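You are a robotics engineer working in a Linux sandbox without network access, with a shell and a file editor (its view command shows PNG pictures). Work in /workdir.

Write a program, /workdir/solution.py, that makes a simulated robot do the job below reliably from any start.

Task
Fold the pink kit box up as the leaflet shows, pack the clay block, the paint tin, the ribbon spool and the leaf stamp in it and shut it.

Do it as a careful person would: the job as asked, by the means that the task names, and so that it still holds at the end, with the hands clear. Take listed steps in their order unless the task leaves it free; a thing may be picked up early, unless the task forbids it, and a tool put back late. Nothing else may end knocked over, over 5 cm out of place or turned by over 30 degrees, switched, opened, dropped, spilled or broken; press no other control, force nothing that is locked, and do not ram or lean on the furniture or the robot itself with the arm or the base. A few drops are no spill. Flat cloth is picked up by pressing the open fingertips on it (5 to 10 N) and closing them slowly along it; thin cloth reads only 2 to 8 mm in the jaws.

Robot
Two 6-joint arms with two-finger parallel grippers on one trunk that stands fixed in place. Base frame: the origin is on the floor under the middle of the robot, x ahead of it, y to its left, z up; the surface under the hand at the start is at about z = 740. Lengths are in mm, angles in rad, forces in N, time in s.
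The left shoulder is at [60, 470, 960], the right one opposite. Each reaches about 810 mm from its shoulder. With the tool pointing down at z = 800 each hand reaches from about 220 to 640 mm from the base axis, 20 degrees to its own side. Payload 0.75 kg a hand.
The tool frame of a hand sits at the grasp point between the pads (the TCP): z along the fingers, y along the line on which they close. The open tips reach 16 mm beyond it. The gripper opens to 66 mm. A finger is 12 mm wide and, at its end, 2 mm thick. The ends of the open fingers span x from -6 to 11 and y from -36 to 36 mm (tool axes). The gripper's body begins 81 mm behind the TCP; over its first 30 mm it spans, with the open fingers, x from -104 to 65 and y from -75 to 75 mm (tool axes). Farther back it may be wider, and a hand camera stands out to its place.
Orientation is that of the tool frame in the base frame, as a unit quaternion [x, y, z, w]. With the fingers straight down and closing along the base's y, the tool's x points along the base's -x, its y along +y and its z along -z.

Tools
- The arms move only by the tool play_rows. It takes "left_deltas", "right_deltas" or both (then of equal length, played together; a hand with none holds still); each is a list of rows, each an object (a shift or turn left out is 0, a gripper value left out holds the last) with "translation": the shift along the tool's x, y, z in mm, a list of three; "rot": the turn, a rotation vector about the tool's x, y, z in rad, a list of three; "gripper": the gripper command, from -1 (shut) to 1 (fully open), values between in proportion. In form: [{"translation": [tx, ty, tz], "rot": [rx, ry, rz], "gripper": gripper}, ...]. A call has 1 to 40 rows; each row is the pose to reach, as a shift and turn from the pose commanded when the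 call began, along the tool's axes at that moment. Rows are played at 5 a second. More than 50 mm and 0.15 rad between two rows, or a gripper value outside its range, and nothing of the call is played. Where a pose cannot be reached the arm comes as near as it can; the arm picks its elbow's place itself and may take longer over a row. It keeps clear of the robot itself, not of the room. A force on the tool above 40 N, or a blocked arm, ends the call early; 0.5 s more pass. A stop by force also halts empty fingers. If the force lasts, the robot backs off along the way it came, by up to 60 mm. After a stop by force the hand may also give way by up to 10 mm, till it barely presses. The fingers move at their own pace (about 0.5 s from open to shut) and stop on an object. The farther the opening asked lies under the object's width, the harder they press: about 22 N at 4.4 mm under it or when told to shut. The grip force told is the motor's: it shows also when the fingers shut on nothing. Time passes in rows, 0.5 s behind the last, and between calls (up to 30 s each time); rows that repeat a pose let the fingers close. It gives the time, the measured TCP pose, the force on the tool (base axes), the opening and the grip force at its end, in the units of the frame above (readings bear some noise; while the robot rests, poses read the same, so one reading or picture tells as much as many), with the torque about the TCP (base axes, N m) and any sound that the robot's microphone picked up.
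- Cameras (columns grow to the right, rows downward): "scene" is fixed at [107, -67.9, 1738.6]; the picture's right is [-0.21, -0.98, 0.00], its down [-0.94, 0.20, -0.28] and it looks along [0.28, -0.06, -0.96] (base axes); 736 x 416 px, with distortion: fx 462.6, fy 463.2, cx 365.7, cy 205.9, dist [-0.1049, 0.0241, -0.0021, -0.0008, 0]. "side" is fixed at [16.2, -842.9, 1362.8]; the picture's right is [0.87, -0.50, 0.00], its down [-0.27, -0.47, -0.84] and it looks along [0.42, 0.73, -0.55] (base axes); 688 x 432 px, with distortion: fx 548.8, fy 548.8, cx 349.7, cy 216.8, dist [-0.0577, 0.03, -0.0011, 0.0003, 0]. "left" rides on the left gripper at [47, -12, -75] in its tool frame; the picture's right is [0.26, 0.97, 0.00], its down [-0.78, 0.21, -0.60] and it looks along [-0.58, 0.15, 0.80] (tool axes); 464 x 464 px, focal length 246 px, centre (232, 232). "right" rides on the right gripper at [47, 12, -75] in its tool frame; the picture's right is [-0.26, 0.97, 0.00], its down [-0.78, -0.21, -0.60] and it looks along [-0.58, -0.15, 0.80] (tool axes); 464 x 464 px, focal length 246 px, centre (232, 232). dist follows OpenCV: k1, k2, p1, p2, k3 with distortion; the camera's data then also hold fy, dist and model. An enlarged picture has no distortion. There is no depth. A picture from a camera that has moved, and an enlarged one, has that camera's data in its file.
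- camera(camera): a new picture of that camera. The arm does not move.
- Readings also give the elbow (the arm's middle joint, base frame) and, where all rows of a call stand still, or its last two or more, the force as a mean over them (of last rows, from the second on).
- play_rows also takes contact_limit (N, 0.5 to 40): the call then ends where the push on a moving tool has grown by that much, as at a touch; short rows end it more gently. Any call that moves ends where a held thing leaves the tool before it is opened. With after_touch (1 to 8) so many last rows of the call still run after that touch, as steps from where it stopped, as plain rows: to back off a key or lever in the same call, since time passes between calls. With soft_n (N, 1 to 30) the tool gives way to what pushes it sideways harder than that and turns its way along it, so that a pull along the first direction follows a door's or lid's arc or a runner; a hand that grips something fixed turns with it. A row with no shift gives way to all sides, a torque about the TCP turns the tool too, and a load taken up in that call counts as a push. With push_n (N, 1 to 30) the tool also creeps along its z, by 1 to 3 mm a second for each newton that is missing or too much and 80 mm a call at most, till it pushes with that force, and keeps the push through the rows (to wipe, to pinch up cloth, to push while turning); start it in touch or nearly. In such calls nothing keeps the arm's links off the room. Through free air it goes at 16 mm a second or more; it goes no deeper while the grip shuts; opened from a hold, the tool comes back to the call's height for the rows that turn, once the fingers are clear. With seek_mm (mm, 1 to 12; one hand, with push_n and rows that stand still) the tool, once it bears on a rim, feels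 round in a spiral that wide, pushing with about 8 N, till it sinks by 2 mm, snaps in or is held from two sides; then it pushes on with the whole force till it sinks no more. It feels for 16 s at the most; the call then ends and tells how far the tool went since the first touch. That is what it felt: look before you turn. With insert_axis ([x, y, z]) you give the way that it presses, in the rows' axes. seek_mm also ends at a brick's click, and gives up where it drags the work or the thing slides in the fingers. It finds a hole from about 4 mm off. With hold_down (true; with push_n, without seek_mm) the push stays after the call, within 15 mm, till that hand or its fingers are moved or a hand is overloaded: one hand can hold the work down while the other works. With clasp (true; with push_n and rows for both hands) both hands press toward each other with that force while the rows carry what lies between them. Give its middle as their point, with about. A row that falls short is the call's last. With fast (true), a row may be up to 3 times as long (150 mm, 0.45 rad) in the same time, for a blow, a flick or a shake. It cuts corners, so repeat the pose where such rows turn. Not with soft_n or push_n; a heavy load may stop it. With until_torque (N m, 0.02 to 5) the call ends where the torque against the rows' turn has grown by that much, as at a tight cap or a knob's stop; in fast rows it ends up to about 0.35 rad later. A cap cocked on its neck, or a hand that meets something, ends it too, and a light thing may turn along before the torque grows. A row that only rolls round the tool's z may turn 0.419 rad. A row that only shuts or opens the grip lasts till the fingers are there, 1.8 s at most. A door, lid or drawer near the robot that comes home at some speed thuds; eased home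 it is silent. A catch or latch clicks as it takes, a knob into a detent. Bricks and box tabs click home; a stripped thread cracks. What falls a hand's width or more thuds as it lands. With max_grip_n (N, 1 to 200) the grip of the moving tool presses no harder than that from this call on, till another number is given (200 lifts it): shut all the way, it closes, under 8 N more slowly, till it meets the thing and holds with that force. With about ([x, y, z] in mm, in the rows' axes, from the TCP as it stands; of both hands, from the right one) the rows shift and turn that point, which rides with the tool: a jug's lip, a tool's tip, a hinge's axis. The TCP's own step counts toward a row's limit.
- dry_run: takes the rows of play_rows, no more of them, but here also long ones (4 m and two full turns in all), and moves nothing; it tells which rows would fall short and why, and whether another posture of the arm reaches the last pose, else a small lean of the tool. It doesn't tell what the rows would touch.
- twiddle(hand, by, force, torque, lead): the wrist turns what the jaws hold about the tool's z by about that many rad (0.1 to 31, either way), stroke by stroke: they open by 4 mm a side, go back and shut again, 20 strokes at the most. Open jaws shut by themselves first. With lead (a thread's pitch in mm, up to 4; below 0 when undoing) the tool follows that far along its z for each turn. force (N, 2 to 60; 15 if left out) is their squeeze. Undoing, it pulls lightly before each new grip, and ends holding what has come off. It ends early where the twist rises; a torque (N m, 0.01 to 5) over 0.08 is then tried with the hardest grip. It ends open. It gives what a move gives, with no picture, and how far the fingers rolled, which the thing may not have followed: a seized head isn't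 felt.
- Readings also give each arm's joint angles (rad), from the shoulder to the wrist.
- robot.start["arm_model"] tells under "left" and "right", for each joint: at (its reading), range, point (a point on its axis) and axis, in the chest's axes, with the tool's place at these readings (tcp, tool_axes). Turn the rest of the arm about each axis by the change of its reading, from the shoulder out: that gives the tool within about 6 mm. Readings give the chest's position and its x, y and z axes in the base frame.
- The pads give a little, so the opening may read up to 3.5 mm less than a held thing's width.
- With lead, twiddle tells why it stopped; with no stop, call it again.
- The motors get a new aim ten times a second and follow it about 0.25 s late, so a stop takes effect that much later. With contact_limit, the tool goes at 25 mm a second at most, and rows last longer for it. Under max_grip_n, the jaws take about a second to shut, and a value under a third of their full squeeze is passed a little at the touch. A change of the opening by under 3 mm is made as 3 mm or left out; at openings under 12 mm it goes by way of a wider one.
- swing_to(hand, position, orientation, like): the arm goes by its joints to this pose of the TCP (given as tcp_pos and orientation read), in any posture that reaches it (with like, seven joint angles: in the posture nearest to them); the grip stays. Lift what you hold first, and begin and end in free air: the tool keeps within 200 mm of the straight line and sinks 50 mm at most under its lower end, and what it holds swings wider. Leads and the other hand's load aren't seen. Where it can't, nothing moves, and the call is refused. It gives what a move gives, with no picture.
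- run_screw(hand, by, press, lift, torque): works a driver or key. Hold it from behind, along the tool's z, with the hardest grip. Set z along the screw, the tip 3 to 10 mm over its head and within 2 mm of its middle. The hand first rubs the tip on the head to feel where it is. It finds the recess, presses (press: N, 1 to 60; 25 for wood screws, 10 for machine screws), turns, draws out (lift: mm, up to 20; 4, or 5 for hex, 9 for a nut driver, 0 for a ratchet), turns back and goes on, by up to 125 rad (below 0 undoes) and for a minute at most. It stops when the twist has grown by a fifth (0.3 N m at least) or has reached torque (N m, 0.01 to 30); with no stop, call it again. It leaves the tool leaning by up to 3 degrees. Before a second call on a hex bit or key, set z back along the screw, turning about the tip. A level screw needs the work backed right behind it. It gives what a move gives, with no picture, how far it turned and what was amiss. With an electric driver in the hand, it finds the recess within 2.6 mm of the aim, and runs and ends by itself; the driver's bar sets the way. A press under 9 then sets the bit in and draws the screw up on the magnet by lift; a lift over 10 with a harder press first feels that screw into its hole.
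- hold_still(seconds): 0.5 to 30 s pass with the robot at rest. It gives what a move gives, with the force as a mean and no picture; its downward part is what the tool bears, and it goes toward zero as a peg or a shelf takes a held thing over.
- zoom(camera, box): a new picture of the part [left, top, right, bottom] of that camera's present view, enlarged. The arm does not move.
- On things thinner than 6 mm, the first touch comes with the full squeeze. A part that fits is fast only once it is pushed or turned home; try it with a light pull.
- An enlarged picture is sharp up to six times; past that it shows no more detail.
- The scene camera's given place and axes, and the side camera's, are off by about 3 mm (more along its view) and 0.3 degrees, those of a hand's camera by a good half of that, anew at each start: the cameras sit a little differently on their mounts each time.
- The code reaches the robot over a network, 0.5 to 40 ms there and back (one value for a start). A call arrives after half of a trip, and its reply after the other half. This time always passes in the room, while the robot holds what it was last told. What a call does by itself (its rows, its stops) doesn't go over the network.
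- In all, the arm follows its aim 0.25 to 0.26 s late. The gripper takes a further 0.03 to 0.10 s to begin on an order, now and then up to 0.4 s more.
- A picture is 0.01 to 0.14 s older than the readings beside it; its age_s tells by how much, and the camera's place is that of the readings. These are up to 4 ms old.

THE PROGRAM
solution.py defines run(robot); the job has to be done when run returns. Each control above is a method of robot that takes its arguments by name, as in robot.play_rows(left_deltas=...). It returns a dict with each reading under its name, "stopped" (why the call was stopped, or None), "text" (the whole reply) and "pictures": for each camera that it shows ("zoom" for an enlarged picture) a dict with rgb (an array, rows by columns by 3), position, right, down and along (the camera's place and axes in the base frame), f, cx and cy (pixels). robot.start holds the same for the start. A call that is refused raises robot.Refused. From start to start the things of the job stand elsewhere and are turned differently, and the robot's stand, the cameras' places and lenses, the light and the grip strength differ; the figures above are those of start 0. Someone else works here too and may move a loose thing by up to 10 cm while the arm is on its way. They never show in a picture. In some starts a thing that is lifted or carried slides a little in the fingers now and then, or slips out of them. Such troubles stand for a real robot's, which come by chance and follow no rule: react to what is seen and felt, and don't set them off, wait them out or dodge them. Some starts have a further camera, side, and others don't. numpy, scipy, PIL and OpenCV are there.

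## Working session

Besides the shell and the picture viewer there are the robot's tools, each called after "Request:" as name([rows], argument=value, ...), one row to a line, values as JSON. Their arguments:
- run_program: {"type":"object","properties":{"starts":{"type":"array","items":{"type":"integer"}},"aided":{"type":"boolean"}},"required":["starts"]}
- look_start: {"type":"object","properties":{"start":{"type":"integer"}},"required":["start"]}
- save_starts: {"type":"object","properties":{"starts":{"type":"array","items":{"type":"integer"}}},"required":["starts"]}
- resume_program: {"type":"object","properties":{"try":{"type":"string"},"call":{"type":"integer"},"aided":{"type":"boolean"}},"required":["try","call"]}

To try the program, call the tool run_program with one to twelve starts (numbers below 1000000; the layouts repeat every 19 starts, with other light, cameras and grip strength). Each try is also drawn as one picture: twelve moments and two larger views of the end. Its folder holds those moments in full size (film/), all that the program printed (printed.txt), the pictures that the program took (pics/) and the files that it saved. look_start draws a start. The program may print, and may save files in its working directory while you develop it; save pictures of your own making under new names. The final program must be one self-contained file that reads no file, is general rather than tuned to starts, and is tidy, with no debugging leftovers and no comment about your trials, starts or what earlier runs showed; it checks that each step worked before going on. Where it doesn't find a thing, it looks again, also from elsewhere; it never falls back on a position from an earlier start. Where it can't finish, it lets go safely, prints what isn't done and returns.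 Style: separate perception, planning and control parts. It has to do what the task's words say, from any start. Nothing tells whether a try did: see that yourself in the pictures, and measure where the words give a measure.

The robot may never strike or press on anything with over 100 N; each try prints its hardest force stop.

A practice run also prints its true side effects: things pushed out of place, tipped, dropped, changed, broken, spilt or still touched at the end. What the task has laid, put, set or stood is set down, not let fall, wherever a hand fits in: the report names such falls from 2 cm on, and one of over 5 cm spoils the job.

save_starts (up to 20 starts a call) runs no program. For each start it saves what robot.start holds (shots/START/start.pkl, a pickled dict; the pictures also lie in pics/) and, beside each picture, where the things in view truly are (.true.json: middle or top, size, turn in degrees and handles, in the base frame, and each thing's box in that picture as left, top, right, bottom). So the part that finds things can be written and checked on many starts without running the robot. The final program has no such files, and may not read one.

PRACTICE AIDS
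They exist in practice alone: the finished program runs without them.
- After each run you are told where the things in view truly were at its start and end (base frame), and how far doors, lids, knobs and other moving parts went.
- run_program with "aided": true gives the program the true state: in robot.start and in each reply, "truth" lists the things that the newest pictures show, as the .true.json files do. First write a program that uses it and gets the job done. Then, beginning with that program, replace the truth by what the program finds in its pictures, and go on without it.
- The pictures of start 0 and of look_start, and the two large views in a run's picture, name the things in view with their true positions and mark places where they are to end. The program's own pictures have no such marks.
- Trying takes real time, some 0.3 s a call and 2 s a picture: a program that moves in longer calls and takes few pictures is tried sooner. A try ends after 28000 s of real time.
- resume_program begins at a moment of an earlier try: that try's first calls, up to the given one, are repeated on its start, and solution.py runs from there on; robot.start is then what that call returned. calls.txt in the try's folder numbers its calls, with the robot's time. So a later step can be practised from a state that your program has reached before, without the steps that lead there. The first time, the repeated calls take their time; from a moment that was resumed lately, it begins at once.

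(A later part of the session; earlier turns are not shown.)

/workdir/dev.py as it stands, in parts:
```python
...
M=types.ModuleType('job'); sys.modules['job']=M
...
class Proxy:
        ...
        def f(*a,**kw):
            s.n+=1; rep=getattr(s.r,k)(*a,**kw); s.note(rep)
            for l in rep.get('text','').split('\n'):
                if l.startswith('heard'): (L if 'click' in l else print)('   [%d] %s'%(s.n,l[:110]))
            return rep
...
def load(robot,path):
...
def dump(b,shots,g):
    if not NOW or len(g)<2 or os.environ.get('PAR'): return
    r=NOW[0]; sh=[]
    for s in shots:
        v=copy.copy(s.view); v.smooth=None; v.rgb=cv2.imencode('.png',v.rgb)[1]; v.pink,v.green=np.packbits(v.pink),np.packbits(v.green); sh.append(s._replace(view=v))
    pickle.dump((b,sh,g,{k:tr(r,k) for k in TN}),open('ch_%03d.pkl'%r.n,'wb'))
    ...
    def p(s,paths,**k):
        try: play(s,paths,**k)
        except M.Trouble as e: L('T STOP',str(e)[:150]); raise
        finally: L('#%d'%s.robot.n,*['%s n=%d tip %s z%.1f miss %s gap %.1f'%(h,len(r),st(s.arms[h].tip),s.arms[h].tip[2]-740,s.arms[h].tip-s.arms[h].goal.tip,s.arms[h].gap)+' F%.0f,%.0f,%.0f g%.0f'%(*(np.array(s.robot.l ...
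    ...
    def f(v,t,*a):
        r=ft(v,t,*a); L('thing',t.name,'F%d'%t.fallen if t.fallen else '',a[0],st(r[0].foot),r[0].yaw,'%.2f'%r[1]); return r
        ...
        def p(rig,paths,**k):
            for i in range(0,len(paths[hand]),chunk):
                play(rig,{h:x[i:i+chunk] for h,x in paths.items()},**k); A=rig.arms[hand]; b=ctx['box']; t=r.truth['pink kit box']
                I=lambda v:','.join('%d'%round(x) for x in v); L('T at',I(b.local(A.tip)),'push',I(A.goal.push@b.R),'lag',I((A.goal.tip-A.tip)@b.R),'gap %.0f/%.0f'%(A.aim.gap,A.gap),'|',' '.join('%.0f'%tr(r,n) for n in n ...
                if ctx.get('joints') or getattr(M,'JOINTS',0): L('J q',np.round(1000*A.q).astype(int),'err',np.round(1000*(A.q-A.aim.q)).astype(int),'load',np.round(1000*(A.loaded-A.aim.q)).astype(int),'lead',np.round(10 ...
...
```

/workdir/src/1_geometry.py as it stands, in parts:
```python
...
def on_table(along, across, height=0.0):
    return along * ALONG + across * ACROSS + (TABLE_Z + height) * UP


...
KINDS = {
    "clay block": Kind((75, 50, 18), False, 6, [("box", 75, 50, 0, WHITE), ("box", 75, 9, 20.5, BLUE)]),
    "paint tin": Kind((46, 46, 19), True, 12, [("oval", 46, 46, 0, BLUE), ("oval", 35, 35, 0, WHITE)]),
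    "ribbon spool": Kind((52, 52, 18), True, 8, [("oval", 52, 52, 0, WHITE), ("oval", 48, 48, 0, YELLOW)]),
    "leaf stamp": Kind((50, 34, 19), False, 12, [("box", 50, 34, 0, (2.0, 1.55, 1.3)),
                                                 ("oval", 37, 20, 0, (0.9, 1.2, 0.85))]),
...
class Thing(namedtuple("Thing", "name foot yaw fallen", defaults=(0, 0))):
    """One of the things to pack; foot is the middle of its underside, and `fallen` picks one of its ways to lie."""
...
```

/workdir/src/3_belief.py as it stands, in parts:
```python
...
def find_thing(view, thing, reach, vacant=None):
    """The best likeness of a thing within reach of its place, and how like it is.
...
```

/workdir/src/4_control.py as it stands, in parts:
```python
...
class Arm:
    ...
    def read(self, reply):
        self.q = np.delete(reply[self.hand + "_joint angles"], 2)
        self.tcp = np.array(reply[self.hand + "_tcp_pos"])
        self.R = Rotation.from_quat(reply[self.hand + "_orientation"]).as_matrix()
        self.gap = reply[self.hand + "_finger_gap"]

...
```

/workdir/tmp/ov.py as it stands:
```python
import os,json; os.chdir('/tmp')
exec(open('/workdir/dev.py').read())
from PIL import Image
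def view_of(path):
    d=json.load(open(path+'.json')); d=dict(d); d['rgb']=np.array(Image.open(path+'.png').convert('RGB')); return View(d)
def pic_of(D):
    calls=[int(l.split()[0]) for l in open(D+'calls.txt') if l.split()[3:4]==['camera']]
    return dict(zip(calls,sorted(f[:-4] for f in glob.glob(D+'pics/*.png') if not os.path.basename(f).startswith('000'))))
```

```bash
cd /workdir && sed -n 330,824p src/5_planning.py
```

```text
def astride(inner, outer, lean, flip):
    """The way that has one fingertip at each of two points."""
    span = inner - outer
    pitch = np.degrees(np.arcsin(unit(span)[2]))
    return Way((inner + outer) / 2, tool_axes(unit(span * [1, 1, 0]), pitch, lean, flip), np.linalg.norm(span))


def prop_ways(box, along, lean, flip):
    """One finger presses on the base while the other stands the right-hand wall upright, and lets it go again."""
    def way(height, gap, push=NO_FORCE, step=5):
        R = tool_axes(box.v, np.interp(gap, (36, OPEN), (-10, -3)), lean, flip)
        return by_pad(box.at(along, -52, CARD + height + 6 * abs(R[2, 0])), -box.v, R, gap, push, step)

    pressing = -HOLD_FORCE * UP
    return (named("down", [way(62, OPEN), way(8, OPEN, step=20), way(0, OPEN, pressing)])
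            + named("in", [way(0, gap, pressing) for gap in steps(OPEN, 36, 4.5)])
            + named("out", [way(0, gap, pressing) for gap in steps(36, 52, 4.5)]))


def roll_ways(box, along, lean, flip):
    """One finger raises the front wall and rolls its top over the ears.

    The other stands the left-hand wall upright till its ear is caught, then goes round the corner and backs
    the front wall. Last both shut low down, and lift a little so that the tabs slide over the base.
    """
    def touch(front, top, inner, lever):
        """The point (u, z) of the inner wall at which the finger pushes, and the direction of the push."""
        out, up = np.eye(2)
        point = [91.5, CARD / 2] + 48.5 * swing(out, up, front) + 7 * swing(out, up, front + top)
        return point + lever * swing(out, up, front + top + inner), swing(out, up, front + top + inner + 90)

    def way(bends, v, span, tilt, force, backed=False):
        point, normal = touch(*bends)
        u, z = point - (3 + 4 * abs(normal[0]) * (not backed)) * normal
        pad, push = box.at(u, v, z), force * (normal[0] * box.u * (not backed) + normal[1] * UP)
        return astride(pad, pad + box.R @ span(u, z), tilt, flip)._replace(push=push, step=7, firm=EVERY_WAY)

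    def at_side(bends, v, tilt, force, width=43):
        return way(bends, v, lambda u, z: [np.clip(74 - u, -24, 10), width, np.clip(38 - z, -44, -16)], tilt, force)

    def over(bent, width, side_force):
        bends = (91, bent, inner + 8, np.interp(bent, (max(top, 40), 92), (lever, 34)))
        rolling = at_side(bends, 44, np.interp(bent, (top + 16, 90), (along, -10)), 8, width)
        return rolling._replace(push=rolling.push - side_force * box.v, firm=(box.u, UP))

    def squeeze(u, z, gap, pitch, push, firm=()):
        return Way(box.at(u, 44, z), tool_axes(-box.u, pitch, lean, flip), gap, box.R @ push, 4, firm)

    front, top, inner = (max(box.angles[name], 4) for name in ("front", "top", "inner"))
    lever, force = (np.interp(top + inner, (30, 80), ends) for ends in ((28, 10), (3, 8)))
    first, *rising = [at_side((bent, top, inner, lever), 71, along, force)
                      for bent in np.r_[front, steps(front, 84, 10)]]
    beside = first._replace(tip=first.tip - 19 * unit(first.push), push=NO_FORCE, firm=(), step=20)
    clear = beside._replace(tip=beside.tip + 22 * box.u)
    rising = [clear._replace(tip=clear.tip + 48 * UP), clear, beside, first._replace(firm=())] + rising
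    catching = [at_side((84, top, inner, lever), v, along, force) for v in steps(71, 44, 9)]
    catching += [over(bent, 43, 4) for bent in np.r_[top + 8, steps(top + 8, 68, 14)]]
    rolled = max(inner + 10, 24)
    rolling = [over(bent, 54, 0) for bent in (68, 80, 92)]
    rolling += [way((91, 94, rolled, 36), 44, lambda u, z: [64 * np.cos(angle), 64 * np.sin(angle), -15],
                    np.interp(angle, (0, 1.3), (lean, -10)), 9) for angle in np.radians(np.linspace(75, 0, 6))]
    rolling += [way((90, 94, bent, 37), 44, lambda u, z: [93 - u, 0, (u - 93) / 4], lean, 10, True)
                for bent in (rolled + 2, max(rolled + 2, 36))]
    rolling[-1] = rolling[-1]._replace(dwell=SETTING_TIME)
    rolling += [squeeze(94.5 - gap / 2, z, gap, pitch, (0, 0, -12), EVERY_WAY)
                for z, gap, pitch in ((20, 37, 8), (15, 36, 4), (11, 33, 2), (7.5, 30, 0)) if z < 48 - 0.7 * rolled]
    rolling += [squeeze(82, 6, 24, 0, (0, 0, -9), (UP,)), squeeze(84, 6, 18, 0, (0, 0, -4), (box.v,))]
    return (named("raise", rising) + named("catch", catching) + named("roll", rolling)
            + named("squeeze", [squeeze(88, 6, 0, 0, (8, 0, lift)) for lift in (-3, 0, 3, 3, 3, 3)])
            + named("release", [squeeze(88, 6, gap, 0, (0, 0, -down))
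                                for gap, down in ((0, 22), (0, 22), (0, 12), (24, 6))]))


def seat_ways(box, along, lean, flip, u):
    """Shut fingers press on the rolled wall's top and then on its inner edge, which drives the tabs home."""
    R, ways = tool_axes(box.v, lean, 0, flip), []
    for top in (box.at(u, along, 52), box.at(u - 3, along, 52)):
        ways += [Way(top + 7 * UP, R, 0, step=9, firm=(box.u,)), Way(top, R, 0, -10 * UP, 4),
                 Way(top, R, 0, -22 * UP), Way(top, R, 0, -22 * UP), Way(top, R, 0), Way(top + 7 * UP, R, 0)]
    above = Way(box.at(u, along, 76), R, 0, step=12)
    return [above] + ways + [above]


def wall_grip_ways(box, along, lean, flip):
    """The fingers take the rolled front wall from above."""
    R, tip = tool_axes(box.u, 0, lean, flip), box.at(88, along, 28)
    return [Way(tip + 50 * UP, R, 34), Way(tip, R, 34, step=15), Way(tip, R, 0), Way(tip, R, 0)]


def pinch_ways(box, along, lean, flip):
    """The fingers pinch the foot of the rolled wall, which brings its tabs over their slots."""
    R = tool_axes(box.u, 0, lean, flip)
    foot = Way(box.at(87, along, 4 + 6 * abs(R[2, 0])), R, 34, step=4)
    above = foot._replace(tip=foot.tip + 72 * UP, step=20)
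    return ([above, foot._replace(tip=foot.tip + 8 * UP, step=15), foot._replace(firm=EVERY_WAY)]
            + [foot._replace(gap=0)] * 4 + [foot] * 2 + [above])


def lid_lift_ways(box, along, lean, flip, last):
    """The fingers take the right-hand wing and lift the lid by it, which bends the back wall to `last`."""
    def way(bent, gap, rise=0.0, step=14):
        R, t = box.bent({"back": bent}).frames()["lid"]
        pivot = R @ (np.array([along, -82.5, CARD / 2]) + 28 * swing(-np.eye(3)[1], UP, box.angles["wing-"])) + t
        axes = turn(box.v, lean * bent / last) @ tool_axes(box.v, 0, 0, flip)
        return Way(pivot + (8 - rise) * axes[:, 2], axes, gap, step=step)

    first = box.angles["back"]
    return ([way(first, 30, 50), way(first, 30), way(first, 0)]
            + [way(bent, 0) for bent in np.r_[first, steps(first, last, 6)]]
            + [way(last, 0)._replace(dwell=SETTING_TIME)] + [way(bent, 0) for bent in steps(last, LIFTED_REST, 12)]
            + [way(LIFTED_REST, 30)] * 2 + [way(LIFTED_REST, 30, 55, 20)])


def on_lid(box, back, lid, along, lean, flip, closing, force=4.0):
    """Shut fingers push the lid's end: with their flank on its edge while it is low, then with their tips on it."""
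    slope = back + lid
    R, t = box.bent({"back": back, "lid": lid}).frames()["lid"]
    tilt = np.interp(slope, (20, 90, 135, 180), (16, 24, 24, 20))
    axes = turn(box.v, -tilt) @ turn(box.u, lean) @ tool_axes(box.R @ heading(closing), 0, 0, flip)
    touching = max(slope, 90 - tilt + (14 if closing else 20))
    inward, outward = swing(box.u, -UP, touching), swing(box.u, -UP, touching + 90)
    tip = R @ [-314, along, 0] + t + np.interp(slope, (20, 60), (34, 25)) * inward
    return Way(tip + np.abs(outward @ axes[:, :2]) @ [6, 2] * outward, axes, 0, -force * outward, 14)


def lid_ways(box, last, **hand):
    """Shut fingers push the lid from behind: the back wall rises, and then the lid bends over to `last`."""
    back, lid = box.angles["back"], box.angles["lid"]
    bends = [(bent, np.interp(bent, (back, 90), (lid, lid + 10))) for bent in np.r_[back, steps(back, 90, 8)]]
    ways = [on_lid(box, *bend, **hand) for bend in bends + [(90, bent) for bent in steps(lid + 10, last, 6)]]
    behind = ways[0]._replace(tip=ways[0].tip - 22 * unit(ways[0].push), push=NO_FORCE, step=20)
    return [behind._replace(tip=behind.tip + np.interp(back + lid, (30, 110), (80, 15)) * UP), behind] + ways


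def pressing_ways(box, **hand):
    """The lid, with its flap in the box, is pressed shut till its creases have set."""
    shut = on_lid(box, 90, 90, force=0, **hand)
    high, low = (shut._replace(tip=shut.tip + rise * UP, step=step) for rise, step in ((60, 25), (20, 5)))
    return [high] + named("press", [shut._replace(push=-10 * UP, step=6, dwell=SETTING_TIME), shut, low, high])


def shut_ways(box, **hand):
    """The lid is bent over till its flap hangs before the front wall, on till that is in, and pressed shut."""
    return (named("over", lid_ways(box, 50, **hand))
            + named("near", [on_lid(box, 90, bent, **hand) for bent in (50, 58, SCOOP_LID)])
            + named("in", [on_lid(box, 90, bent, **hand) for bent in steps(SCOOP_LID, 84, 4)])
            + pressing_ways(box, **hand)[1:])


def shoehorn_ways(box, along, lean, flip):
    """One finger presses on the front wall's top, and the back of the other scoops the flap into the box.

    The hand leans far out while the flap comes down past the thick part of the finger, and then stands up.
    """
    def way(tilt, force=0.0, rise=0.0, step=4):
        R = turn(box.v, tilt) @ turn(box.u, lean) @ tool_axes(box.u, 0, 0, flip)
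        return by_pad(box.at(84.5, along, 51.5 + rise + 6 * abs(R[2, 0])), -box.u, R, 9, -force * UP, step)

    last = way(29)
    return (named("down", [way(SCOOP_TILT, rise=32, step=9), way(SCOOP_TILT, rise=10, step=9)._replace(firm=(box.u,))])
            + named("out", [way(SCOOP_TILT, 16)]) + named("scoop", [way(tilt, 16) for tilt in steps(SCOOP_TILT, 29, 3)])
            + named("away", [last, last._replace(tip=last.tip - 50 * last.R[:, 2] + 25 * box.u, step=12)]))


def vantages(hand, points, facing):
    """Places from which a hand's camera looks down on one of the points, turned about that far."""
    def ways(_, point, R):
        return [Way(point + 120 * UP + 45 * unit(R[:, 0] * [1, 1, 0]), R, OPEN)]

    return [Stroke(hand, partial(ways, point=point, R=tool_axes(heading(90 + facing + closing), pitch, lean)),
                   (abs(pitch) + abs(lean - 10) + abs(closing)) / 8)
            for point, closing, pitch, lean in itertools.product(points, (-15, 0, 15), (0, 20, -20), (0, 20, -20))]


def towing(stroke, goal):
    """A stroke that goes on, with its last hold, till the box is at the goal."""
    def ways(box):
        return stroke.ways(box) + [stroke.ways(between(box, goal, part))[-1] for part in (0.5, 1)]

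    return stroke._replace(ways=ways)


def variants(ways, alongs, leans=LEANS, hands=HANDS, **fixed):
    """All the ways of making a stroke, the later places along the hinge costing more."""
    return [Stroke(hand, partial(ways, along=along, lean=lean, flip=flip, **fixed), abs(lean) / 4 + rank)
            for hand, (rank, along), lean, flip in itertools.product(hands, enumerate(alongs), leans, (1, -1))]


def raisings(name, alongs, **fixed):
    return [stroke for twist in (1, -1)
            for stroke in variants(raise_ways, alongs, (0, 15 * twist), name=name, twist=twist, **fixed)]


# ---- two hands on the box

# What two hands are to do together: one of the strokes, which takes the folds through the stages,
# and one of the holds. With `close`, the holding fingers may touch standing card.
Work = namedtuple("Work", "strokes holds stages close", defaults=(False,))


def pair_up(arms, work, box, obstacles):
    """The best stroke and hold for some work."""
    clouds = [box.bent(stage).cloud() for stage in [{}] + work.stages]
    upright = standing(np.vstack(clouds))
    if np.any((upright[:, 0] < CHEST + 2) & (upright[:, 2] > TABLE_Z + 20)):
        raise NoRoom("the card would meet the robot's chest")
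    still = clouds[0][np.linalg.norm(clouds[-1] - clouds[0], axis=1) < 15]
    workers = feasible(arms, work.strokes, box, Room(obstacles, still))
    hands = {OTHER[plan.stroke.hand] for plan in workers[:30]}
    room = Room(obstacles, upright) if work.close else Room(np.vstack([obstacles, upright]))
    return best_pair(workers, feasible(arms, [hold for hold in work.holds if hold.hand in hands], box, room))


def side_work(mark):
    name, sign = "side" + mark, SIGN[mark]
    u = 40 if sign > 0 else 0
    spots = holding_spots("base", (u, 134 * sign), (-40, 0, 40), (-10 * sign, -25 * sign, -38 * sign))
    return Work(raisings(name, (-u * sign,), size=(48, 177, 38), last=130, dwell=SETTING_TIME),
                presses(HANDS, spots), [{name: 78}])


def front_ear_work(mark):
    name, sign = "front ear" + mark, SIGN[mark]
    spots = [(u, -sign * v, 0) for u in (0, -30, -60) for v in (20, 50)]
    strokes = [stroke._replace(cost=stroke.cost + abs(sway) / 6) for sway in (0, -15, -30, -45)
               for stroke in variants(ear_ways, (40, 32), LEANS, name=name, last=138, sway=sway)]
    return Work(strokes, presses(HANDS, spots), [{name: 70}])


def front_work():
    spots = holding_spots("base", (140, 0), (-35, -15, 5, 25), (-40, 0, 40))
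    strokes = raisings("front", (0,), size=(101.5, 173, 38), last=92, gap=OPEN)
    return Work(strokes, presses(HANDS, spots), [{"front": 44}])


def roll_work():
    return Work(variants(roll_ways, (-35, -28, -42), (0, 10), ["left"]),
                variants(prop_ways, (-15, -30, -45), LEANS[:5], ["right"]), [TRAY], close=True)


def back_ear_work(mark):
    name, sign = "back ear" + mark, SIGN[mark]
    spots = [(u, -sign * v, 0) for u in (40, 10, -170, -200) for v in (20, 50)]
    return Work(postures(tuck_ways, HANDS, most=30, name=name), presses(HANDS, spots), [{name: 92}])


def back_wall_work():
    spots = [(u, v, abs(v + 20) / 8) for u in (10, 30) for v in (-20, 0)]
    return Work(variants(back_wall_ways, (20, 35, 0), (15, -15), ["right"]), presses(["left"], spots, 11.0),
                [{"back": bent} for bent in steps(0, 90, 15)])


def flatten_work():
    strokes = [stroke for v in (-20, 20)
               for stroke in postures(flatten_ways, ["right"], spot=(-195, v), force=HOLD_FORCE)]
    return Work(strokes, presses(["left"], [(u, v, 0) for u in (10, 30) for v in (-20, 20)]), [{"back": 0, "lid": 0}])


def wing_work(mark):
    name, sign = "wing" + mark, SIGN[mark]
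    spots = holding_spots("lid", (-205, 124 * sign), (-185, -205, -225), (0, -12 * sign, -26 * sign))
    return Work(raisings(name, (-21 * sign,), size=(41.3, 160, 31), last=170), presses(HANDS, spots), [{name: 88}])


def flap_work():
    spots = [(u, v, abs(v + 20) / 8) for u in (-190, -210, -230) for v in (-40, -20, 0, 20)]
    return Work(raisings("flap", (30, 0), size=(40, 160, 30), last=150), presses(HANDS, spots), [{"flap": 76}])


def lift_work(last=68):
    spots = [(u, v, 0) for u in (20, 40) for v in (20, 40)]
    return Work(variants(lid_lift_ways, (-250, -235), (25, 18), ["right"], last=last), presses(["left"], spots),
                [{"back": bent} for bent in steps(0, last, 20)])


def lid_pushes(ways):
    return [stroke for closing in (0, 90) for stroke in variants(ways, (0, -25, 25), LEANS, ["right"], closing=closing)]


def shut_work():
    return Work(lid_pushes(shut_ways), variants(shoehorn_ways, (30, 0, 50), LEANS[:5], ["left"]),
                [{"back": 90, "lid": 70}], close=True)


# ---- where the box lies for the work

TRAY = {"side+": 89, "side-": 89, "front ear+": 90, "front ear-": 90, "front": 90, "top": 86, "inner": 93}
WALLS_UP = {"side+": 72, "side-": 72, "front ear+": 70, "front ear-": 70}
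FOLDED = TRAY | {"back ear+": 92, "back ear-": 92, "wing+": 88, "wing-": 88, "flap": 76}


class Place(namedtuple("Place", "nominal spots")):
    """The box as it arrives at a place, and the spots (u, v) beside it that the fingers need."""

    def box(self, edge):
        """The box there, but far enough from the table's edge for the spots to be on the table."""
        box = self.nominal
        shift = max([0] + [edge + 10 - box.at(*spot) @ ACROSS for spot in self.spots])
        return box.moved(*(box.origin + shift * ACROSS)[:2], box.yaw)


PLACES = SIDES_PLACE, FRONT_PLACE, BACK_PLACE, PACK_PLACE = (
    Place(box_on_table(182, 333, 45), [(0, -152), (40, 152)]),
    Place(box_on_table(224, 284, 45, WALLS_UP), [(212, 0)]),
    Place(box_on_table(398, 317, 45, TRAY), [(-205, -142), (-205, 142)]),
    Place(box_on_table(282, 295, 60, FOLDED), []))
NUDGES = ((0, 0, 0), (10, -10, 0), (-10, 10, 0), (0, 0, 5), (0, 0, -5), (-12, -8, 0), (12, 8, 0))
SLIDE_SPOTS = {"left": [("front", 120, 60), ("base", 70, 70), ("base", 45, 35), ("inner", 160, 40)],
               "right": [("side-", -30, -100), ("side-", 30, -100), ("base", -50, -40), ("back", -110, -30)]}


def around(middle, box):
    """The box where the one in the middle lies, and then a little off that."""
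    return [box.moved(*(middle.origin + along * ALONG + across * ACROSS)[:2], middle.yaw + twist)
            for along, across, twist in NUDGES]


def lies_at(box, goal, shift, twist):
    return np.linalg.norm(goal.origin - box.origin) < shift and abs(twist_to(box, goal)) < twist


def swept_by(box, goal, place, edge):
    """The points that the box and the fingers pass over on the way to a goal at a place, and from there on."""
    later = [p for p in itertools.dropwhile(lambda p: p is not place, PLACES)]
    stops = [box, goal] + [p.box(edge) for p in later[1:]]
    clouds = [between(start.bent(end.angles), end, part).cloud()
              for start, end in zip(stops, stops[1:]) for part in np.linspace(0, 1, 6)]
    return np.vstack(clouds + [stop.at(*spot) for stop, p in zip(stops[1:], later) for spot in p.spots])


def in_the_way(thing, box, swept):
    """Whether a thing lies on the card, or the swept points come near it, and nearer than the box is now."""
    now, least = (gaps_to(points, thing.cloud()).min() for points in (box.cloud(), swept))
    return least < np.clip(now - 2, 2.5, SWEEP_MARGIN)


def plan_place(arms, work, goals, obstacles):
    """The first of the goals for the box at which there is room for some work."""
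    for goal in goals:
        with contextlib.suppress(NoRoom):
            pair_up(arms, work, goal, obstacles)
            return goal
    raise NoRoom("the box finds no place with room for this step")


def dragged(paths):
    """The paths of two pressing hands, kept in step and drawing along their way."""
    shifts = {hand: ways[-1].tip - ways[0].tip for hand, ways in paths.items()}
    lengths = {hand: max(np.linalg.norm(shift), 5) for hand, shift in shifts.items()}
    count = max(lengths.values()) // 12 + 2
    return {hand: [way._replace(push=way.push + 0.35 * SLIDE_FORCE * shifts[hand] / lengths[hand],
                                step=lengths[hand] / count + 0.01) for way in ways] for hand, ways in paths.items()}


def plan_slide(arms, box, goal, room):
    """Strokes with which both hands press on the flat card and slide it to a goal."""
    flat = [name for name, (R, _) in box.frames().items() if R[2, 2] > 0.997]
    spots = {hand: [(u, v, rank) for rank, (panel, u, v) in enumerate(SLIDE_SPOTS[hand]) if panel in flat]
             for hand in HANDS}
    strokes = [[towing(press, goal) for press in presses([hand], spots[hand], SLIDE_FORCE)] for hand in HANDS]
    return best_pair(*(feasible(arms, one_hand, box, room) for one_hand in strokes))


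# ---- strokes on the things

HOVER, SWEEP_MARGIN = 72.0, 9.0
TAKING_SLACK, TIGHT_SLACK, LEAVING_SLACK = 22.0, 12.0, 9.0  # how much wider than a thing the fingers open
Grip = namedtuple("Grip", "closing pitch lean flip")  # closing counts from the thing's length


def squared(thing, grip):
    """The grip once the closing jaws have turned the thing square between them."""
    return grip if thing.kind.round else grip._replace(closing=90 * round(grip.closing / 90))


def grip_width(thing, grip):
    return thing.kind.size[0 if squared(thing, grip).closing % 180 == 0 else 1]


def grip_ways(thing, grip, slack, rise):
    """Down around a thing, with the fingers `slack` wider than it."""
    R = tool_axes(heading(thing.yaw + grip.closing), *grip[1:])
    gap = min(OPEN, grip_width(thing, grip) + slack)
    tip = thing.foot + (6 + 6 * abs(R[2, 0]) + gap / 2 * abs(R[2, 1])) * UP
    close = Way(tip + (thing.kind.size[2] + 2) * UP, R, gap, step=20, firm=(R[:, 1],))
    return [Way(tip + rise * UP, R, gap), close, Way(tip, R, gap, step=8)]


def putting_ways(thing, grip):
    """Down with a thing till it stands."""
    *above, down = (way._replace(gap=0) for way in grip_ways(thing, grip, 0, 40 if thing.foot[2] == TABLE_Z else 57))
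    return above + [down, down._replace(push=-2 * UP)]


def leaving_ways(thing, grip):
    high, low, down = grip_ways(thing, grip, LEAVING_SLACK, HOVER)
    return [down] * 3 + [low._replace(step=10), high]


def grips(thing):
    closings = range(0, 360, 30) if thing.kind.round else (90, 270) if thing.kind.size[0] > 56 else range(0, 360, 90)
    skews, pitches = ((0,), (0,)) if thing.kind.round else ((0, 16, -16), (0, 8, -8))
    return [Grip(closing + skew, pitch, lean, 1)
            for closing, skew, pitch, lean in itertools.product(closings, skews, pitches, LEANS + (38, -38, 45, -45))]


def grip_cost(thing, grip):
    skew, lengthwise = grip.closing - squared(thing, grip).closing, grip_width(thing, grip) > min(thing.kind.size[:2])
    return abs(grip.lean) / 4 + abs(grip.pitch) + abs(skew) * 0.7 + 3 * lengthwise


def best_transfer(arms, thing, targets, room):
    """A stroke that takes the thing, its grip, and the target where the same grip sets it down.

    targets are pairs of the thing as it is to lie and the cost of that.
    """
    def stroke(hand, grip, slack, cost):
        return Stroke(hand, partial(grip_ways, grip=grip, slack=slack, rise=HOVER), cost)

    def takes(slack):
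        return feasible(arms, [stroke(hand, grip, slack, grip_cost(thing, grip))
                               for hand in HANDS for grip in grips(thing)], thing, room)

    choice, best_score = None, -np.inf
    for take in (takes(TAKING_SLACK) or takes(TIGHT_SLACK))[:12]:
        grip = squared(thing, take.stroke.ways.keywords["grip"])
        for target, cost in sorted(targets, key=lambda pair: pair[1]):
            cost += abs((target.yaw - thing.yaw + 180) % 360 - 180) / 60
            if take.score + BEST_SCORE - cost > best_score + 1:
                for put in feasible(arms, [stroke(take.stroke.hand, grip, LEAVING_SLACK, cost)], target, room):
                    if take.score + put.score > best_score:
                        choice, best_score = (take.stroke, grip, target), take.score + put.score
    if choice is None:
        raise NoRoom(f"no hand can take the {thing.name} to its place")
    return choice


def plan_transfer(arms, thing, targets, box, others):
    """Like best_transfer, but well clear of the back ears, and by way of a stop if no hand can go straight there."""
    ears_in = box.bent({name: 1.14 * box.angles[name] for name in ("back ear+", "back ear-")})
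    room = Room(np.vstack([others, standing(box.cloud()), standing(ears_in.cloud())]))
    try:
        return best_transfer(arms, thing, targets, room)
    except NoRoom:
        for stop in stops(thing, box, others):
            with contextlib.suppress(NoRoom):
                first = best_transfer(arms, thing, turned(stop, 0), room)
                best_transfer(arms, first[2], targets, room)
                return first
        raise


def turned(thing, cost):
    return [(thing._replace(yaw=thing.yaw + twist), cost) for twist in range(-180, 180, 30)]


def table_spots(spacing):
    return [on_table(along, across) for along in np.arange(20, WALL - 55, spacing)
            for across in np.arange(170, 640, spacing)]


def parking_spots(thing, swept, others):
    """Places on the table, within reach, that are clear of what the box will sweep and of other things."""
    spots = table_spots(12)
    rooms = np.minimum(gaps_to(swept, spots) - SWEEP_MARGIN - 7, gaps_to(others, spots) - 18) - thing.radius
    reaches = cdist(spots, list(SHOULDER.values())).min(1)
    costs = cdist(spots, [thing.foot])[:, 0] / 25 - np.minimum(rooms, 20) / 4 + np.maximum(reaches - 620, 0) / 10
    return [target for spot, room, reach, cost in zip(spots, rooms, reaches, costs)
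            if room > 0 and reach < 730 and spot[0] > CHEST + 100
            for target in turned(thing._replace(foot=spot), cost)]


def stops(thing, box, others):
    """Places on the bare table or amid the flat card: those nearest to both shoulders, then some near the thing."""
    spots, card = table_spots(28), box.cloud()
    clear = gaps_to(np.vstack([others, standing(card)]), spots) > thing.radius + 25
    bare = gaps_to(card, spots) > thing.radius + 10
    on_card = np.abs(box.local(np.array(spots))[:, :2] - [40, 0]).max(1) < 55
    spots = np.array([np.r_[spot[:2], box.floor(spot)] for spot, good in zip(spots, clear & (bare | on_card))
                      if good and spot[0] > CHEST + 100]).reshape(-1, 3)
    reaches = cdist(spots, list(SHOULDER.values()))
    costs = (reaches.max(1), cdist(spots, [thing.foot])[:, 0] + 3 * np.maximum(reaches.min(1) - 690, 0))
    return [thing._replace(foot=spot) for cost in costs for spot in spots[np.argsort(cost)[:12]]]


def packing_spots(thing, box, others):
    """Places in the quarters of the tray that are still free."""
    targets = []
    for u, v, du, dv in itertools.product((-42, 28), (-38, 38), (0, -7, 7), (0, -6, 6)):
        for twist in range(0, 360, 30 if thing.kind.size[0] < 56 else 90):
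            target = thing._replace(foot=box.at(u + du, v + dv, CARD), yaw=box.yaw + twist)
            room = min(box.room_left(target), gaps_to(others, target.cloud()).min() - 4)
            if room > 4:
                targets.append((target, np.hypot(du, dv) / 6 - min(room, 12) / 2))
    return targets
```

```bash
cd /workdir && nproc && cat runs/083_start144/pics/437_left.json && cat > tmp/t_pick.py <<'E'
exec(open('/workdir/tmp/ov.py').read())
import multiprocessing as mp
M.find_thing=find_thing
def tip_of(path,v):
    hand='left' if 'left' in path else 'right'; s=1 if hand=='left' else -1
    A=np.column_stack([[0.26*s,0.97,0],[-0.78,0.21*s,-0.6],[-0.58,0.15*s,0.8]])
    R=v.axes@np.linalg.inv(A); tcp=v.origin-R@[47,-12*s,-75]
    return tcp+R@[3,0,16]
def one(path):
    d=json.load(open(path+'.json'))
    class V0: origin=np.array(d['position']); axes=np.column_stack([d['right'],d['down'],d['along']])
    tip=tip_of(path,V0)
    if not 66<tip[2]-740<95: return None
    v=view_of(path)
    try: r=[(find_thing(v,Thing(n,np.r_[tip[:2],740.]),22)) for n in KINDS]
    except Exception as e: return None
    t,l=max(r,key=lambda x:x[1])
    return (path,tuple(t),float(l),tip) if l>0.35 else None
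if __name__=='__main__':
    fs=[f[:-4] for r in ('074','079','080','083') for f in sorted(glob.glob(f'/workdir/runs/{r}_*/pics/*_left.png')+glob.glob(f'/workdir/runs/{r}_*/pics/*_right.png')) if '/000_' not in f]
    cv2.setNumThreads(1)
    with mp.Pool(os.cpu_count()) as p: R=[x for x in p.map(one,fs,8) if x]
    pickle.dump(R,open('/workdir/tmp/picks.pkl','wb')); print(len(fs),len(R))
    for n in KINDS:
        l=np.array([x[2] for x in R if x[1][0]==n]); print(n,len(l),np.round(np.percentile(l,[0,2,5,10,25,50,90]),2).tolist())
E
time timeout 550 python3 tmp/t_pick.py
```

```text
2
{"position": [370.7, 13.7, 864.4], "right": [0.7028, 0.6983, -0.1358], "down": [0.4018, -0.2321, 0.8858], "along": [0.587, -0.6771, -0.4437], "f": 245.5, "cx": 232.0, "cy": 232.0, "age_s": 0.025}
real	9m10.010s
user	0m0.756s
sys	0m0.072s
```

```bash
cd /workdir && pkill -f t_pick.py; grep -h "^thing .* 25 " runs/07[049]_*/log.txt runs/080_*/log.txt | python3 -c "
import sys,collections,numpy as np
D=collections.defaultdict(list)
for l in sys.stdin:
    w=l.split(); D[w[1]+w[2]].append(float(w[-1]))
for k,v in D.items(): print(k,len(v),sorted(v)[:14],np.median(v))
"; grep -B3 "^thing .* 25 " runs/080_start120/log.txt | cut -c1-150 | head -20; head -5 runs/080_start120/calls.txt
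```

```text
clayblock 100 [0.67, 0.67, 0.67, 0.67, 0.67, 0.68, 0.69, 0.69, 0.74, 0.75, 0.75, 0.75, 0.76, 0.76] 0.85
painttin 75 [0.68, 0.72, 0.74, 0.76, 0.79, 0.82, 0.83, 0.84, 0.85, 0.85, 0.86, 0.86, 0.86, 0.86] 0.89
ribbonspool 52 [0.57, 0.61, 0.64, 0.66, 0.69, 0.69, 0.72, 0.72, 0.73, 0.74, 0.78, 0.78, 0.79, 0.8] 0.84
leafstamp 53 [0.79, 0.82, 0.83, 0.84, 0.84, 0.85, 0.85, 0.85, 0.85, 0.85, 0.85, 0.85, 0.85, 0.85] 0.87
pair ('right', {'along': 0, 'lean': 0, 'flip': 1, 'name': 'side-', 'twist': -1, 'size': (48, 177, 38), 'last': 130, 'dwell': 25}) ('left', {'closing':
transfer clay block [385.8 211.7] -> [560. 218.] left (90, 0, 10, 1) -120
#26 left n=9 tip [386.  210.8] z78.6 miss [-0.5  0.8 -0.4] gap 65.9 F-2,12,-0 g0 B[147.1 278.6 125. ] 
thing clay block  25 [383.6 211. ] 316 0.86
--
thing clay block  9 [560.  213.8] 196 0.94
transfer paint tin [403.4 314.2] -> [536. 290.] left (60, 0, -20, 1) 0
#37 left n=10 tip [404.1 314.1] z78.8 miss [ 0.4  0.6 -1.2] gap 65.9 F-2,11,2 g0 B[147.1 278.6 125. ] 
thing paint tin  25 [403.4 314.2] 0 0.86
--
thing paint tin  9 [536.7 287.9] 0 0.92
transfer ribbon spool [143.9 470.5] -> [128. 530.] right (0, 0, 0, 1) 0
#48 right n=15 tip [145.2 470.3] z79.3 miss [0.7 1.1 1.3] gap 65.9 F-7,2,1 g0 B[147.1 278.6 125. ] 
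thing ribbon spool  25 [146.1 471.2] 0 0.84
--
STAGE pack
transfer clay block [560.  213.8] -> [297.2 259.7] left (90, 0, 10, 1) -46
#348 left n=25 tip [561.6 214.9] z79.0 miss [ 2.   0.3 -0. ] gap 65.9 F-0,9,1 g0 B[281.4 295.6 150. ] side-=89 side+=89 frontE-=90 frontE+=90 backE-=9
thing clay block  25 [560.7 214.5] 196 0.86
--
1 0.9 s swing_to
2 1.6 s swing_to
3 4.1 s play_rows
4 6.3 s play_rows
5 6.3 s camera
```

```bash
cd /workdir && cat > tmp/t_pick.py <<'E'
exec(open('/workdir/tmp/ov.py').read())
import re,multiprocessing as mp
def data():
    out=[('/workdir/runs/083_start133/pics/405_right','ribbon spool',np.array([555,-169,740.]),0)]
    for D in sorted(glob.glob('/workdir/runs/079_*/')+glob.glob('/workdir/runs/080_*/')+glob.glob('/workdir/runs/074_*/')):
        try: P=pic_of(D); L_=open(D+'log.txt').read().split('\n')
        except Exception: continue
        for a,b in zip(L_,L_[1:]):
            m=re.match(r'thing (\w+ \w+)  25 \[\s*([-\d.]+)\s+([-\d.]+)\s*\] ([-\d.]+)',b)
            if m and a.startswith('#'):
                n=int(a.split()[0][1:])+1
                if n in P: out.append((D+'pics/'+P[n],m[1],on_table(float(m[2]),float(m[3])),float(m[4])))
    return out
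bal=M.balanced; ft=find_thing
def one(x):
    path,name,foot,yaw=x; v=view_of(path); t=Thing(name,foot); r={}
    c=bal(v)
    for k,cap in (('now',99),('cap3',3.0),('cap2.4',2.4)):
        M.balanced=lambda v:np.minimum(c,cap); r[k]=ft(v,t,30)
    M.balanced=lambda v:c; r['outline']=ft(v,t._replace(fallen=1),30)
    return path,name,{k:(a.foot,a.yaw,float(l)) for k,(a,l) in r.items()}
if __name__=='__main__':
    X=[x for x in data() if x[1] in sys.argv[1]]; cv2.setNumThreads(1)
    with mp.Pool(2) as p: R=p.map(one,X[:int(sys.argv[2])],4)
    for n in KINDS:
        S=[r for r in R if r[1]==n]
        if S:
            for k in S[0][2]:
                l=np.array([r[2][k][2] for r in S]); d=np.array([np.linalg.norm(r[2][k][0]-r[2]['now'][0]) for r in S])
                print(n,k,len(l),np.round(np.sort(l)[:8],2).tolist(),'med %.2f'%np.median(l),'shift',np.round(np.percentile(d,[50,90,100]),1).tolist())
E
time timeout 500 python3 tmp/t_pick.py "ribbon spool paint tin" 200
```

```text
multiprocessing.pool.RemoteTraceback: 
"""
Traceback (most recent call last):
  File "/workdir/tmp/t_pick.py", line 16, in one
    path,name,foot,yaw=x; v=view_of(path); t=Thing(name,foot); r={}
                            ~~~~~~~^^^^^^
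  File "<string>", line 5, in view_of
FileNotFoundError: [Errno 2] No such file or directory: '/workdir/runs/079_start110/pics//workdir/runs/079_start110/pics/436_right.json'
"""

The above exception was the direct cause of the following exception:

Traceback (most recent call last):
  File "/workdir/tmp/t_pick.py", line 24, in <module>
    with mp.Pool(2) as p: R=p.map(one,X[:int(sys.argv[2])],4)
                            ~~~~~^^^^^^^^^^^^^^^^^^^^^^^^^^^^
FileNotFoundError: [Errno 2] No such file or directory: '/workdir/runs/079_start110/pics//workdir/runs/079_start110/pics/436_right.json'

real	0m0.862s
user	0m0.909s
sys	0m0.111s
```

```bash
cd /workdir && sed -i "s#out.append((D+'pics/'+P\[n\]#out.append((P[n]#" tmp/t_pick.py && time timeout 500 python3 tmp/t_pick.py "ribbon spool paint tin" 200
```

```text
paint tin now 45 [0.73, 0.81, 0.81, 0.82, 0.83, 0.83, 0.84, 0.85] med 0.88 shift [0.0, 0.0, 0.0]
paint tin cap3 45 [0.73, 0.81, 0.81, 0.83, 0.83, 0.83, 0.84, 0.86] med 0.88 shift [0.0, 0.0, 0.0]
paint tin cap2.4 45 [0.73, 0.82, 0.83, 0.83, 0.83, 0.84, 0.84, 0.86] med 0.89 shift [0.0, 0.0, 1.0]
paint tin outline 45 [0.69, 0.71, 0.75, 0.78, 0.79, 0.8, 0.8, 0.8] med 0.86 shift [4.1, 7.9, 9.2]
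ribbon spool now 31 [0.48, 0.57, 0.64, 0.68, 0.69, 0.7, 0.74, 0.77] med 0.83 shift [0.0, 0.0, 0.0]
ribbon spool cap3 31 [0.54, 0.58, 0.64, 0.68, 0.69, 0.7, 0.74, 0.77] med 0.83 shift [0.0, 0.0, 0.0]
ribbon spool cap2.4 31 [0.57, 0.63, 0.64, 0.69, 0.69, 0.72, 0.77, 0.77] med 0.84 shift [0.0, 0.0, 1.0]
ribbon spool outline 31 [0.83, 0.84, 0.86, 0.87, 0.87, 0.88, 0.88, 0.88] med 0.91 shift [2.2, 4.0, 5.4]
real	0m5.847s
user	0m10.496s
sys	0m0.131s
```

```bash
cd /workdir && cat > tmp/forces.py <<'E'
import glob,re,sys,collections,numpy as np
D=collections.defaultdict(list)
for f in sorted(sum((glob.glob(f'/workdir/runs/{r}_*/log.txt') for r in sys.argv[1:]),[])):
    stage=None; mx={}
    for l in open(f):
        if l.startswith('STAGE'): stage=l.split()[1]
        if l.startswith('#'):
            for m in re.finditer(r'(left|right) n=\d+ tip .*? F(-?\d+),(-?\d+),(-?\d+) g',l):
                k=(stage,m[1]); mx[k]=max(mx.get(k,0),np.linalg.norm([float(x) for x in m.groups()[1:]]))
    for k,v in mx.items(): D[k].append(v)
for k,v in D.items():
    if max(v)>28: print(k,np.round(sorted(v)[::-1][:14]).astype(int).tolist(),'med %.0f'%np.median(v))
E
python3 tmp/forces.py 079 080; grep -h -B1 -A1 "T STOP" runs/079_*/log.txt runs/080_*/log.txt | grep -v "^--" | cut -c1-210 | grep -A1 "force" | head -50
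```

```text
('side-', 'left') [31, 31, 30, 30, 29, 29, 28, 28, 28, 28, 28, 28, 27, 27] med 28
('side-', 'right') [30, 27, 26, 26, 24, 24, 23, 23, 23, 23, 22, 22, 22, 22] med 22
('side+', 'right') [31, 29, 29, 28, 28, 27, 27, 27, 26, 26, 26, 25, 25, 25] med 26
('side+', 'left') [28, 24, 24, 24, 23, 22, 22, 21, 21, 20, 20, 20, 19, 19] med 20
('fear-', 'left') [28, 27, 26, 26, 26, 26, 26, 25, 25, 25, 25, 25, 25, 25] med 25
('fear+', 'right') [34, 29, 28, 28, 28, 28, 28, 28, 28, 28, 27, 27, 27, 27] med 27
('front', 'right') [33, 33, 32, 32, 31, 31, 31, 30, 30, 30, 29, 29, 29, 29] med 29
('roll', 'right') [34, 32, 32, 31, 31, 29, 29, 29, 28, 28, 28, 28, 28, 28] med 28
('roll', 'left') [40, 19, 18, 18, 17, 17, 17, 17, 17, 17, 17, 17, 16, 16] med 17
('bear-', 'left') [29, 29, 28, 28, 28, 27, 27, 27, 27, 27, 27, 27, 27, 27] med 27
('bear+', 'right') [28, 28, 28, 27, 27, 27, 27, 27, 26, 26, 26, 26, 26, 26] med 26
('flat', 'left') [29, 28, 27, 27, 27, 27, 27, 27, 26, 26, 26, 25, 25, 25] med 26
('flat', 'right') [28, 28, 28, 28, 26, 26, 26, 26, 25, 25, 25, 25, 24, 24] med 25
('wing+', 'right') [29, 28, 28, 28, 28, 28, 27, 27, 27, 27, 27, 26, 26, 26] med 27
('wing-', 'left') [33, 32, 31, 29, 29, 29, 29, 29, 29, 29, 28, 28, 28, 28] med 28
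('flap', 'left') [30, 29, 29, 28, 28, 28, 28, 27, 27, 27, 26, 26, 26, 26] med 26
('lift', 'left') [28, 28, 28, 27, 27, 27, 27, 27, 27, 27, 26, 26, 26, 26] med 26
('shut', 'right') [34, 23, 22, 22, 21, 21, 21, 21, 20, 20, 19, 19, 19, 19] med 19
T STOP a move ended early: stopped in row 12 (left hand): the force on the tool passed its limit at 40 N (the readings are from after the stop); the commande
#263 right n=24 tip [ 76.8 332.6] z19.3 miss [ 0.6 -0.3  0.2] gap 65.7 F-0,1,1 g0 left n=24 tip [430.9 331.3] z5.7 miss [ 0.6 -0.2  1.1] gap 0.0 F1,-2,0 g0 B[408.  313.2 136. ] side-=89 side+=89 frontE-=90 fron
--
T STOP a move ended early: stopped in row 13 (right hand): the force on the tool passed its limit at 40 N (the readings are from after the stop); the command
#92 left n=18 tip [212.  238.8] z19.5 miss [-0.6  0.4 -0.5] gap 65.9 F-1,-0,0 g0 right n=18 tip [216.2 367. ] z7.5 miss [ 0.4 -0.6  0.2] gap 0.0 F1,-0,0 g0 B[179.6 350.7 135. ] side-=75
--
T STOP a move ended early: stopped in row 1 (left hand): the force on the tool passed its limit at 40 N (the readings are from after the stop); the commanded
#223 left n=1 tip [298.7 213.6] z43.6 miss [-0.2  0.2  0.1] gap 54.3 F0,1,1 g11 right n=1 tip [178.  347.4] z8.6 miss [-0.3 -0.3 -0.2] gap 36.4 F-3,-1,5 g2 B[227.7 274.4 134. ] side-=92 side+=91 frontE-=89 fron
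--
T STOP a move ended early: stopped in row 1 (left hand): the force on the tool passed its limit at 40 N (the readings are from after the stop); the commanded
#252 left n=1 tip [300.2 215.4] z43.1 miss [-0.1  0.  -0.2] gap 52.9 F0,3,4 g4 right n=1 tip [176.7 346.7] z9.0 miss [-0.3  0.4  0.6] gap 38.1 F-4,-1,6 g5 B[229.1 275.8 133. ] side-=92 side+=92 frontE-=89 front
--
T STOP a move ended early: stopped in row 1 (left hand): the force on the tool passed its limit at 48 N (the readings are from after the stop); the commanded
#283 left n=1 tip [308.2 218. ] z43.7 miss [0.1 0.3 0.3] gap 53.5 F-1,3,2 g8 right n=1 tip [193.9 346. ] z8.8 miss [-0.2 -0.5  0.1] gap 38.1 F-4,-1,5 g5 B[231.9 275.8 132. ] side-=92 side+=91 frontE-=89 frontE+
--
T STOP a move ended early: stopped in row 7 (left hand): the force on the tool passed its limit at 40 N (the readings are from after the stop); the commanded
#258 right n=7 tip [ 82.7 342.4] z5.2 miss [0.4 0.1 0.3] gap 65.7 F3,-0,0 g0 left n=7 tip [429.9 326.5] z5.3 miss [ 0.  -0.   0.6] gap 0.2 F1,-2,0 g0 B[406.6 314.7 136. ] side-=89 side+=89 frontE-=90 frontE+=90
--
T STOP a move ended early: stopped in row 13 (left hand): the force on the tool passed its limit at 40 N (the readings are from after the stop); the commande
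#263 right n=24 tip [ 77.2 331.9] z20.0 miss [0.3 0.1 0.4] gap 65.8 F0,-1,0 g0 left n=24 tip [428.8 327.2] z7.1 miss [ 0.1 -0.1  0.2] gap 0.0 F-1,2,-0 g0 B[405.9 309.7 136. ] side-=89 side+=89 frontE-=90 frontE
--
T STOP a move ended early: stopped in row 12 (left hand): the force on the tool passed its limit at 40 N (the readings are from after the stop); the commande
#282 right n=24 tip [ 76.3 333.3] z18.0 miss [ 0.2 -0.3  0.2] gap 65.2 F1,1,3 g0 left n=24 tip [412.  311.5] z4.5 miss [ 0.2  0.6 -0.2] gap 0.0 F1,1,-0 g0 B[405.2 311.8 136. ] side-=89 side+=89 frontE-=90 front
--
T STOP a move ended early: stopped in row 12 (left hand): the force on the tool passed its limit at 40 N (the readings are from after the stop); the commande
#247 right n=24 tip [ 75.  330.5] z18.3 miss [-0.1  0.4  0.6] gap 65.3 F-2,0,1 g0 left n=24 tip [427.1 330.3] z6.0 miss [ 0.2 -0.   0.3] gap 0.0 F-1,3,1 g0 B[400.9 313.2 136. ] side-=89 side+=89 frontE-=90 fron
--
T STOP a move ended early: stopped in row 2 (right hand): the force on the tool passed its limit at 44 N (the readings are from after the stop); the commande
#172 right n=4 tip [175.2 361.6] z9.5 miss [-0.8  0.1  0.2] gap 50.0 F-3,-2,5 g0 B[224.9 291.3 135. ] side-=88 side+=92 frontE-=90 frontE+=90 front=90 top=63 inner=11
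--
T STOP a move ended early: stopped in row 13 (right hand): the force on the tool passed its limit at 40 N (the readings are from after the stop); the command
#92 left n=18 tip [222.1 260.3] z19.5 miss [0.9 0.2 0.4] gap 65.9 F-1,2,1 g0 right n=18 tip [218.9 390.2] z7.0 miss [-0.2 -0.5  0.2] gap 0.0 F-2,1,0 g0 B[180.3 365.6 132. ] side-=73
--
T STOP a move ended early: stopped in row 12 (left hand): the force on the tool passed its limit at 40 N (the readings are from after the stop); the commande
#281 right n=24 tip [ 78.6 364.1] z18.9 miss [ 0.3 -0.2  0.5] gap 65.9 F0,-1,-1 g0 left n=24 tip [432.5 340.2] z4.5 miss [0.9 0.3 1. ] gap 0.0 F-2,6,0 g0 B[408.  344.4 136. ] side-=89 side+=89 frontE-=90 frontE
--
T STOP a move ended early: stopped in row 8 (left hand): the force on the tool passed its limit at 40 N (the readings are from after the stop); the commanded
#296 right n=8 tip [ 87.7 374. ] z3.9 miss [-0.2 -0.9 -0.4] gap 65.9 F3,0,1 g0 left n=8 tip [414.5 343. ] z3.7 miss [0.3 0.4 0.2] gap 0.0 F0,4,0 g0 B[408.  341.5 137. ] side-=89 side+=89 frontE-=90 frontE+=90 b
--
T STOP a move ended early: stopped in row 12 (left hand): the force on the tool passed its limit at 40 N (the readings are from after the stop); the commande
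#256 right n=24 tip [ 76.2 330.6] z19.0 miss [ 0.2 -0.5 -0.1] gap 65.6 F-0,-1,-1 g0 left n=24 tip [429.4 329.2] z5.6 miss [ 0.5 -0.3  0.9] gap 0.0 F-0,2,-0 g0 B[403.1 311.1 136. ] side-=89 side+=89 frontE-=90 f
--
T STOP a move ended early: stopped in row 12 (left hand): the force on the tool passed its limit at 40 N (the readings are from after the stop); the commande
#265 right n=24 tip [ 73.6 329.1] z18.4 miss [ 0.5 -0.2  0.5] gap 65.3 F-0,2,3 g0 left n=24 tip [409.7 308.3] z4.8 miss [-0.4  0.1  0.3] gap 0.0 F0,-1,1 g0 B[408.  311.8 136. ] side-=89 side+=89 frontE-=90 fron
--
T STOP a move ended early: stopped in row 13 (left hand): the force on the tool passed its limit at 40 N (the readings are from after the stop); the commande
#248 right n=24 tip [ 77.3 330.4] z19.1 miss [-0.3 -0.4  0.2] gap 66.1 F-1,0,-0 g0 left n=24 tip [429.8 328.4] z6.7 miss [0.  0.6 0. ] gap 0.0 F-1,4,1 g0 B[402.3 310.4 136. ] side-=89 side+=89 frontE-=90 frontE
```

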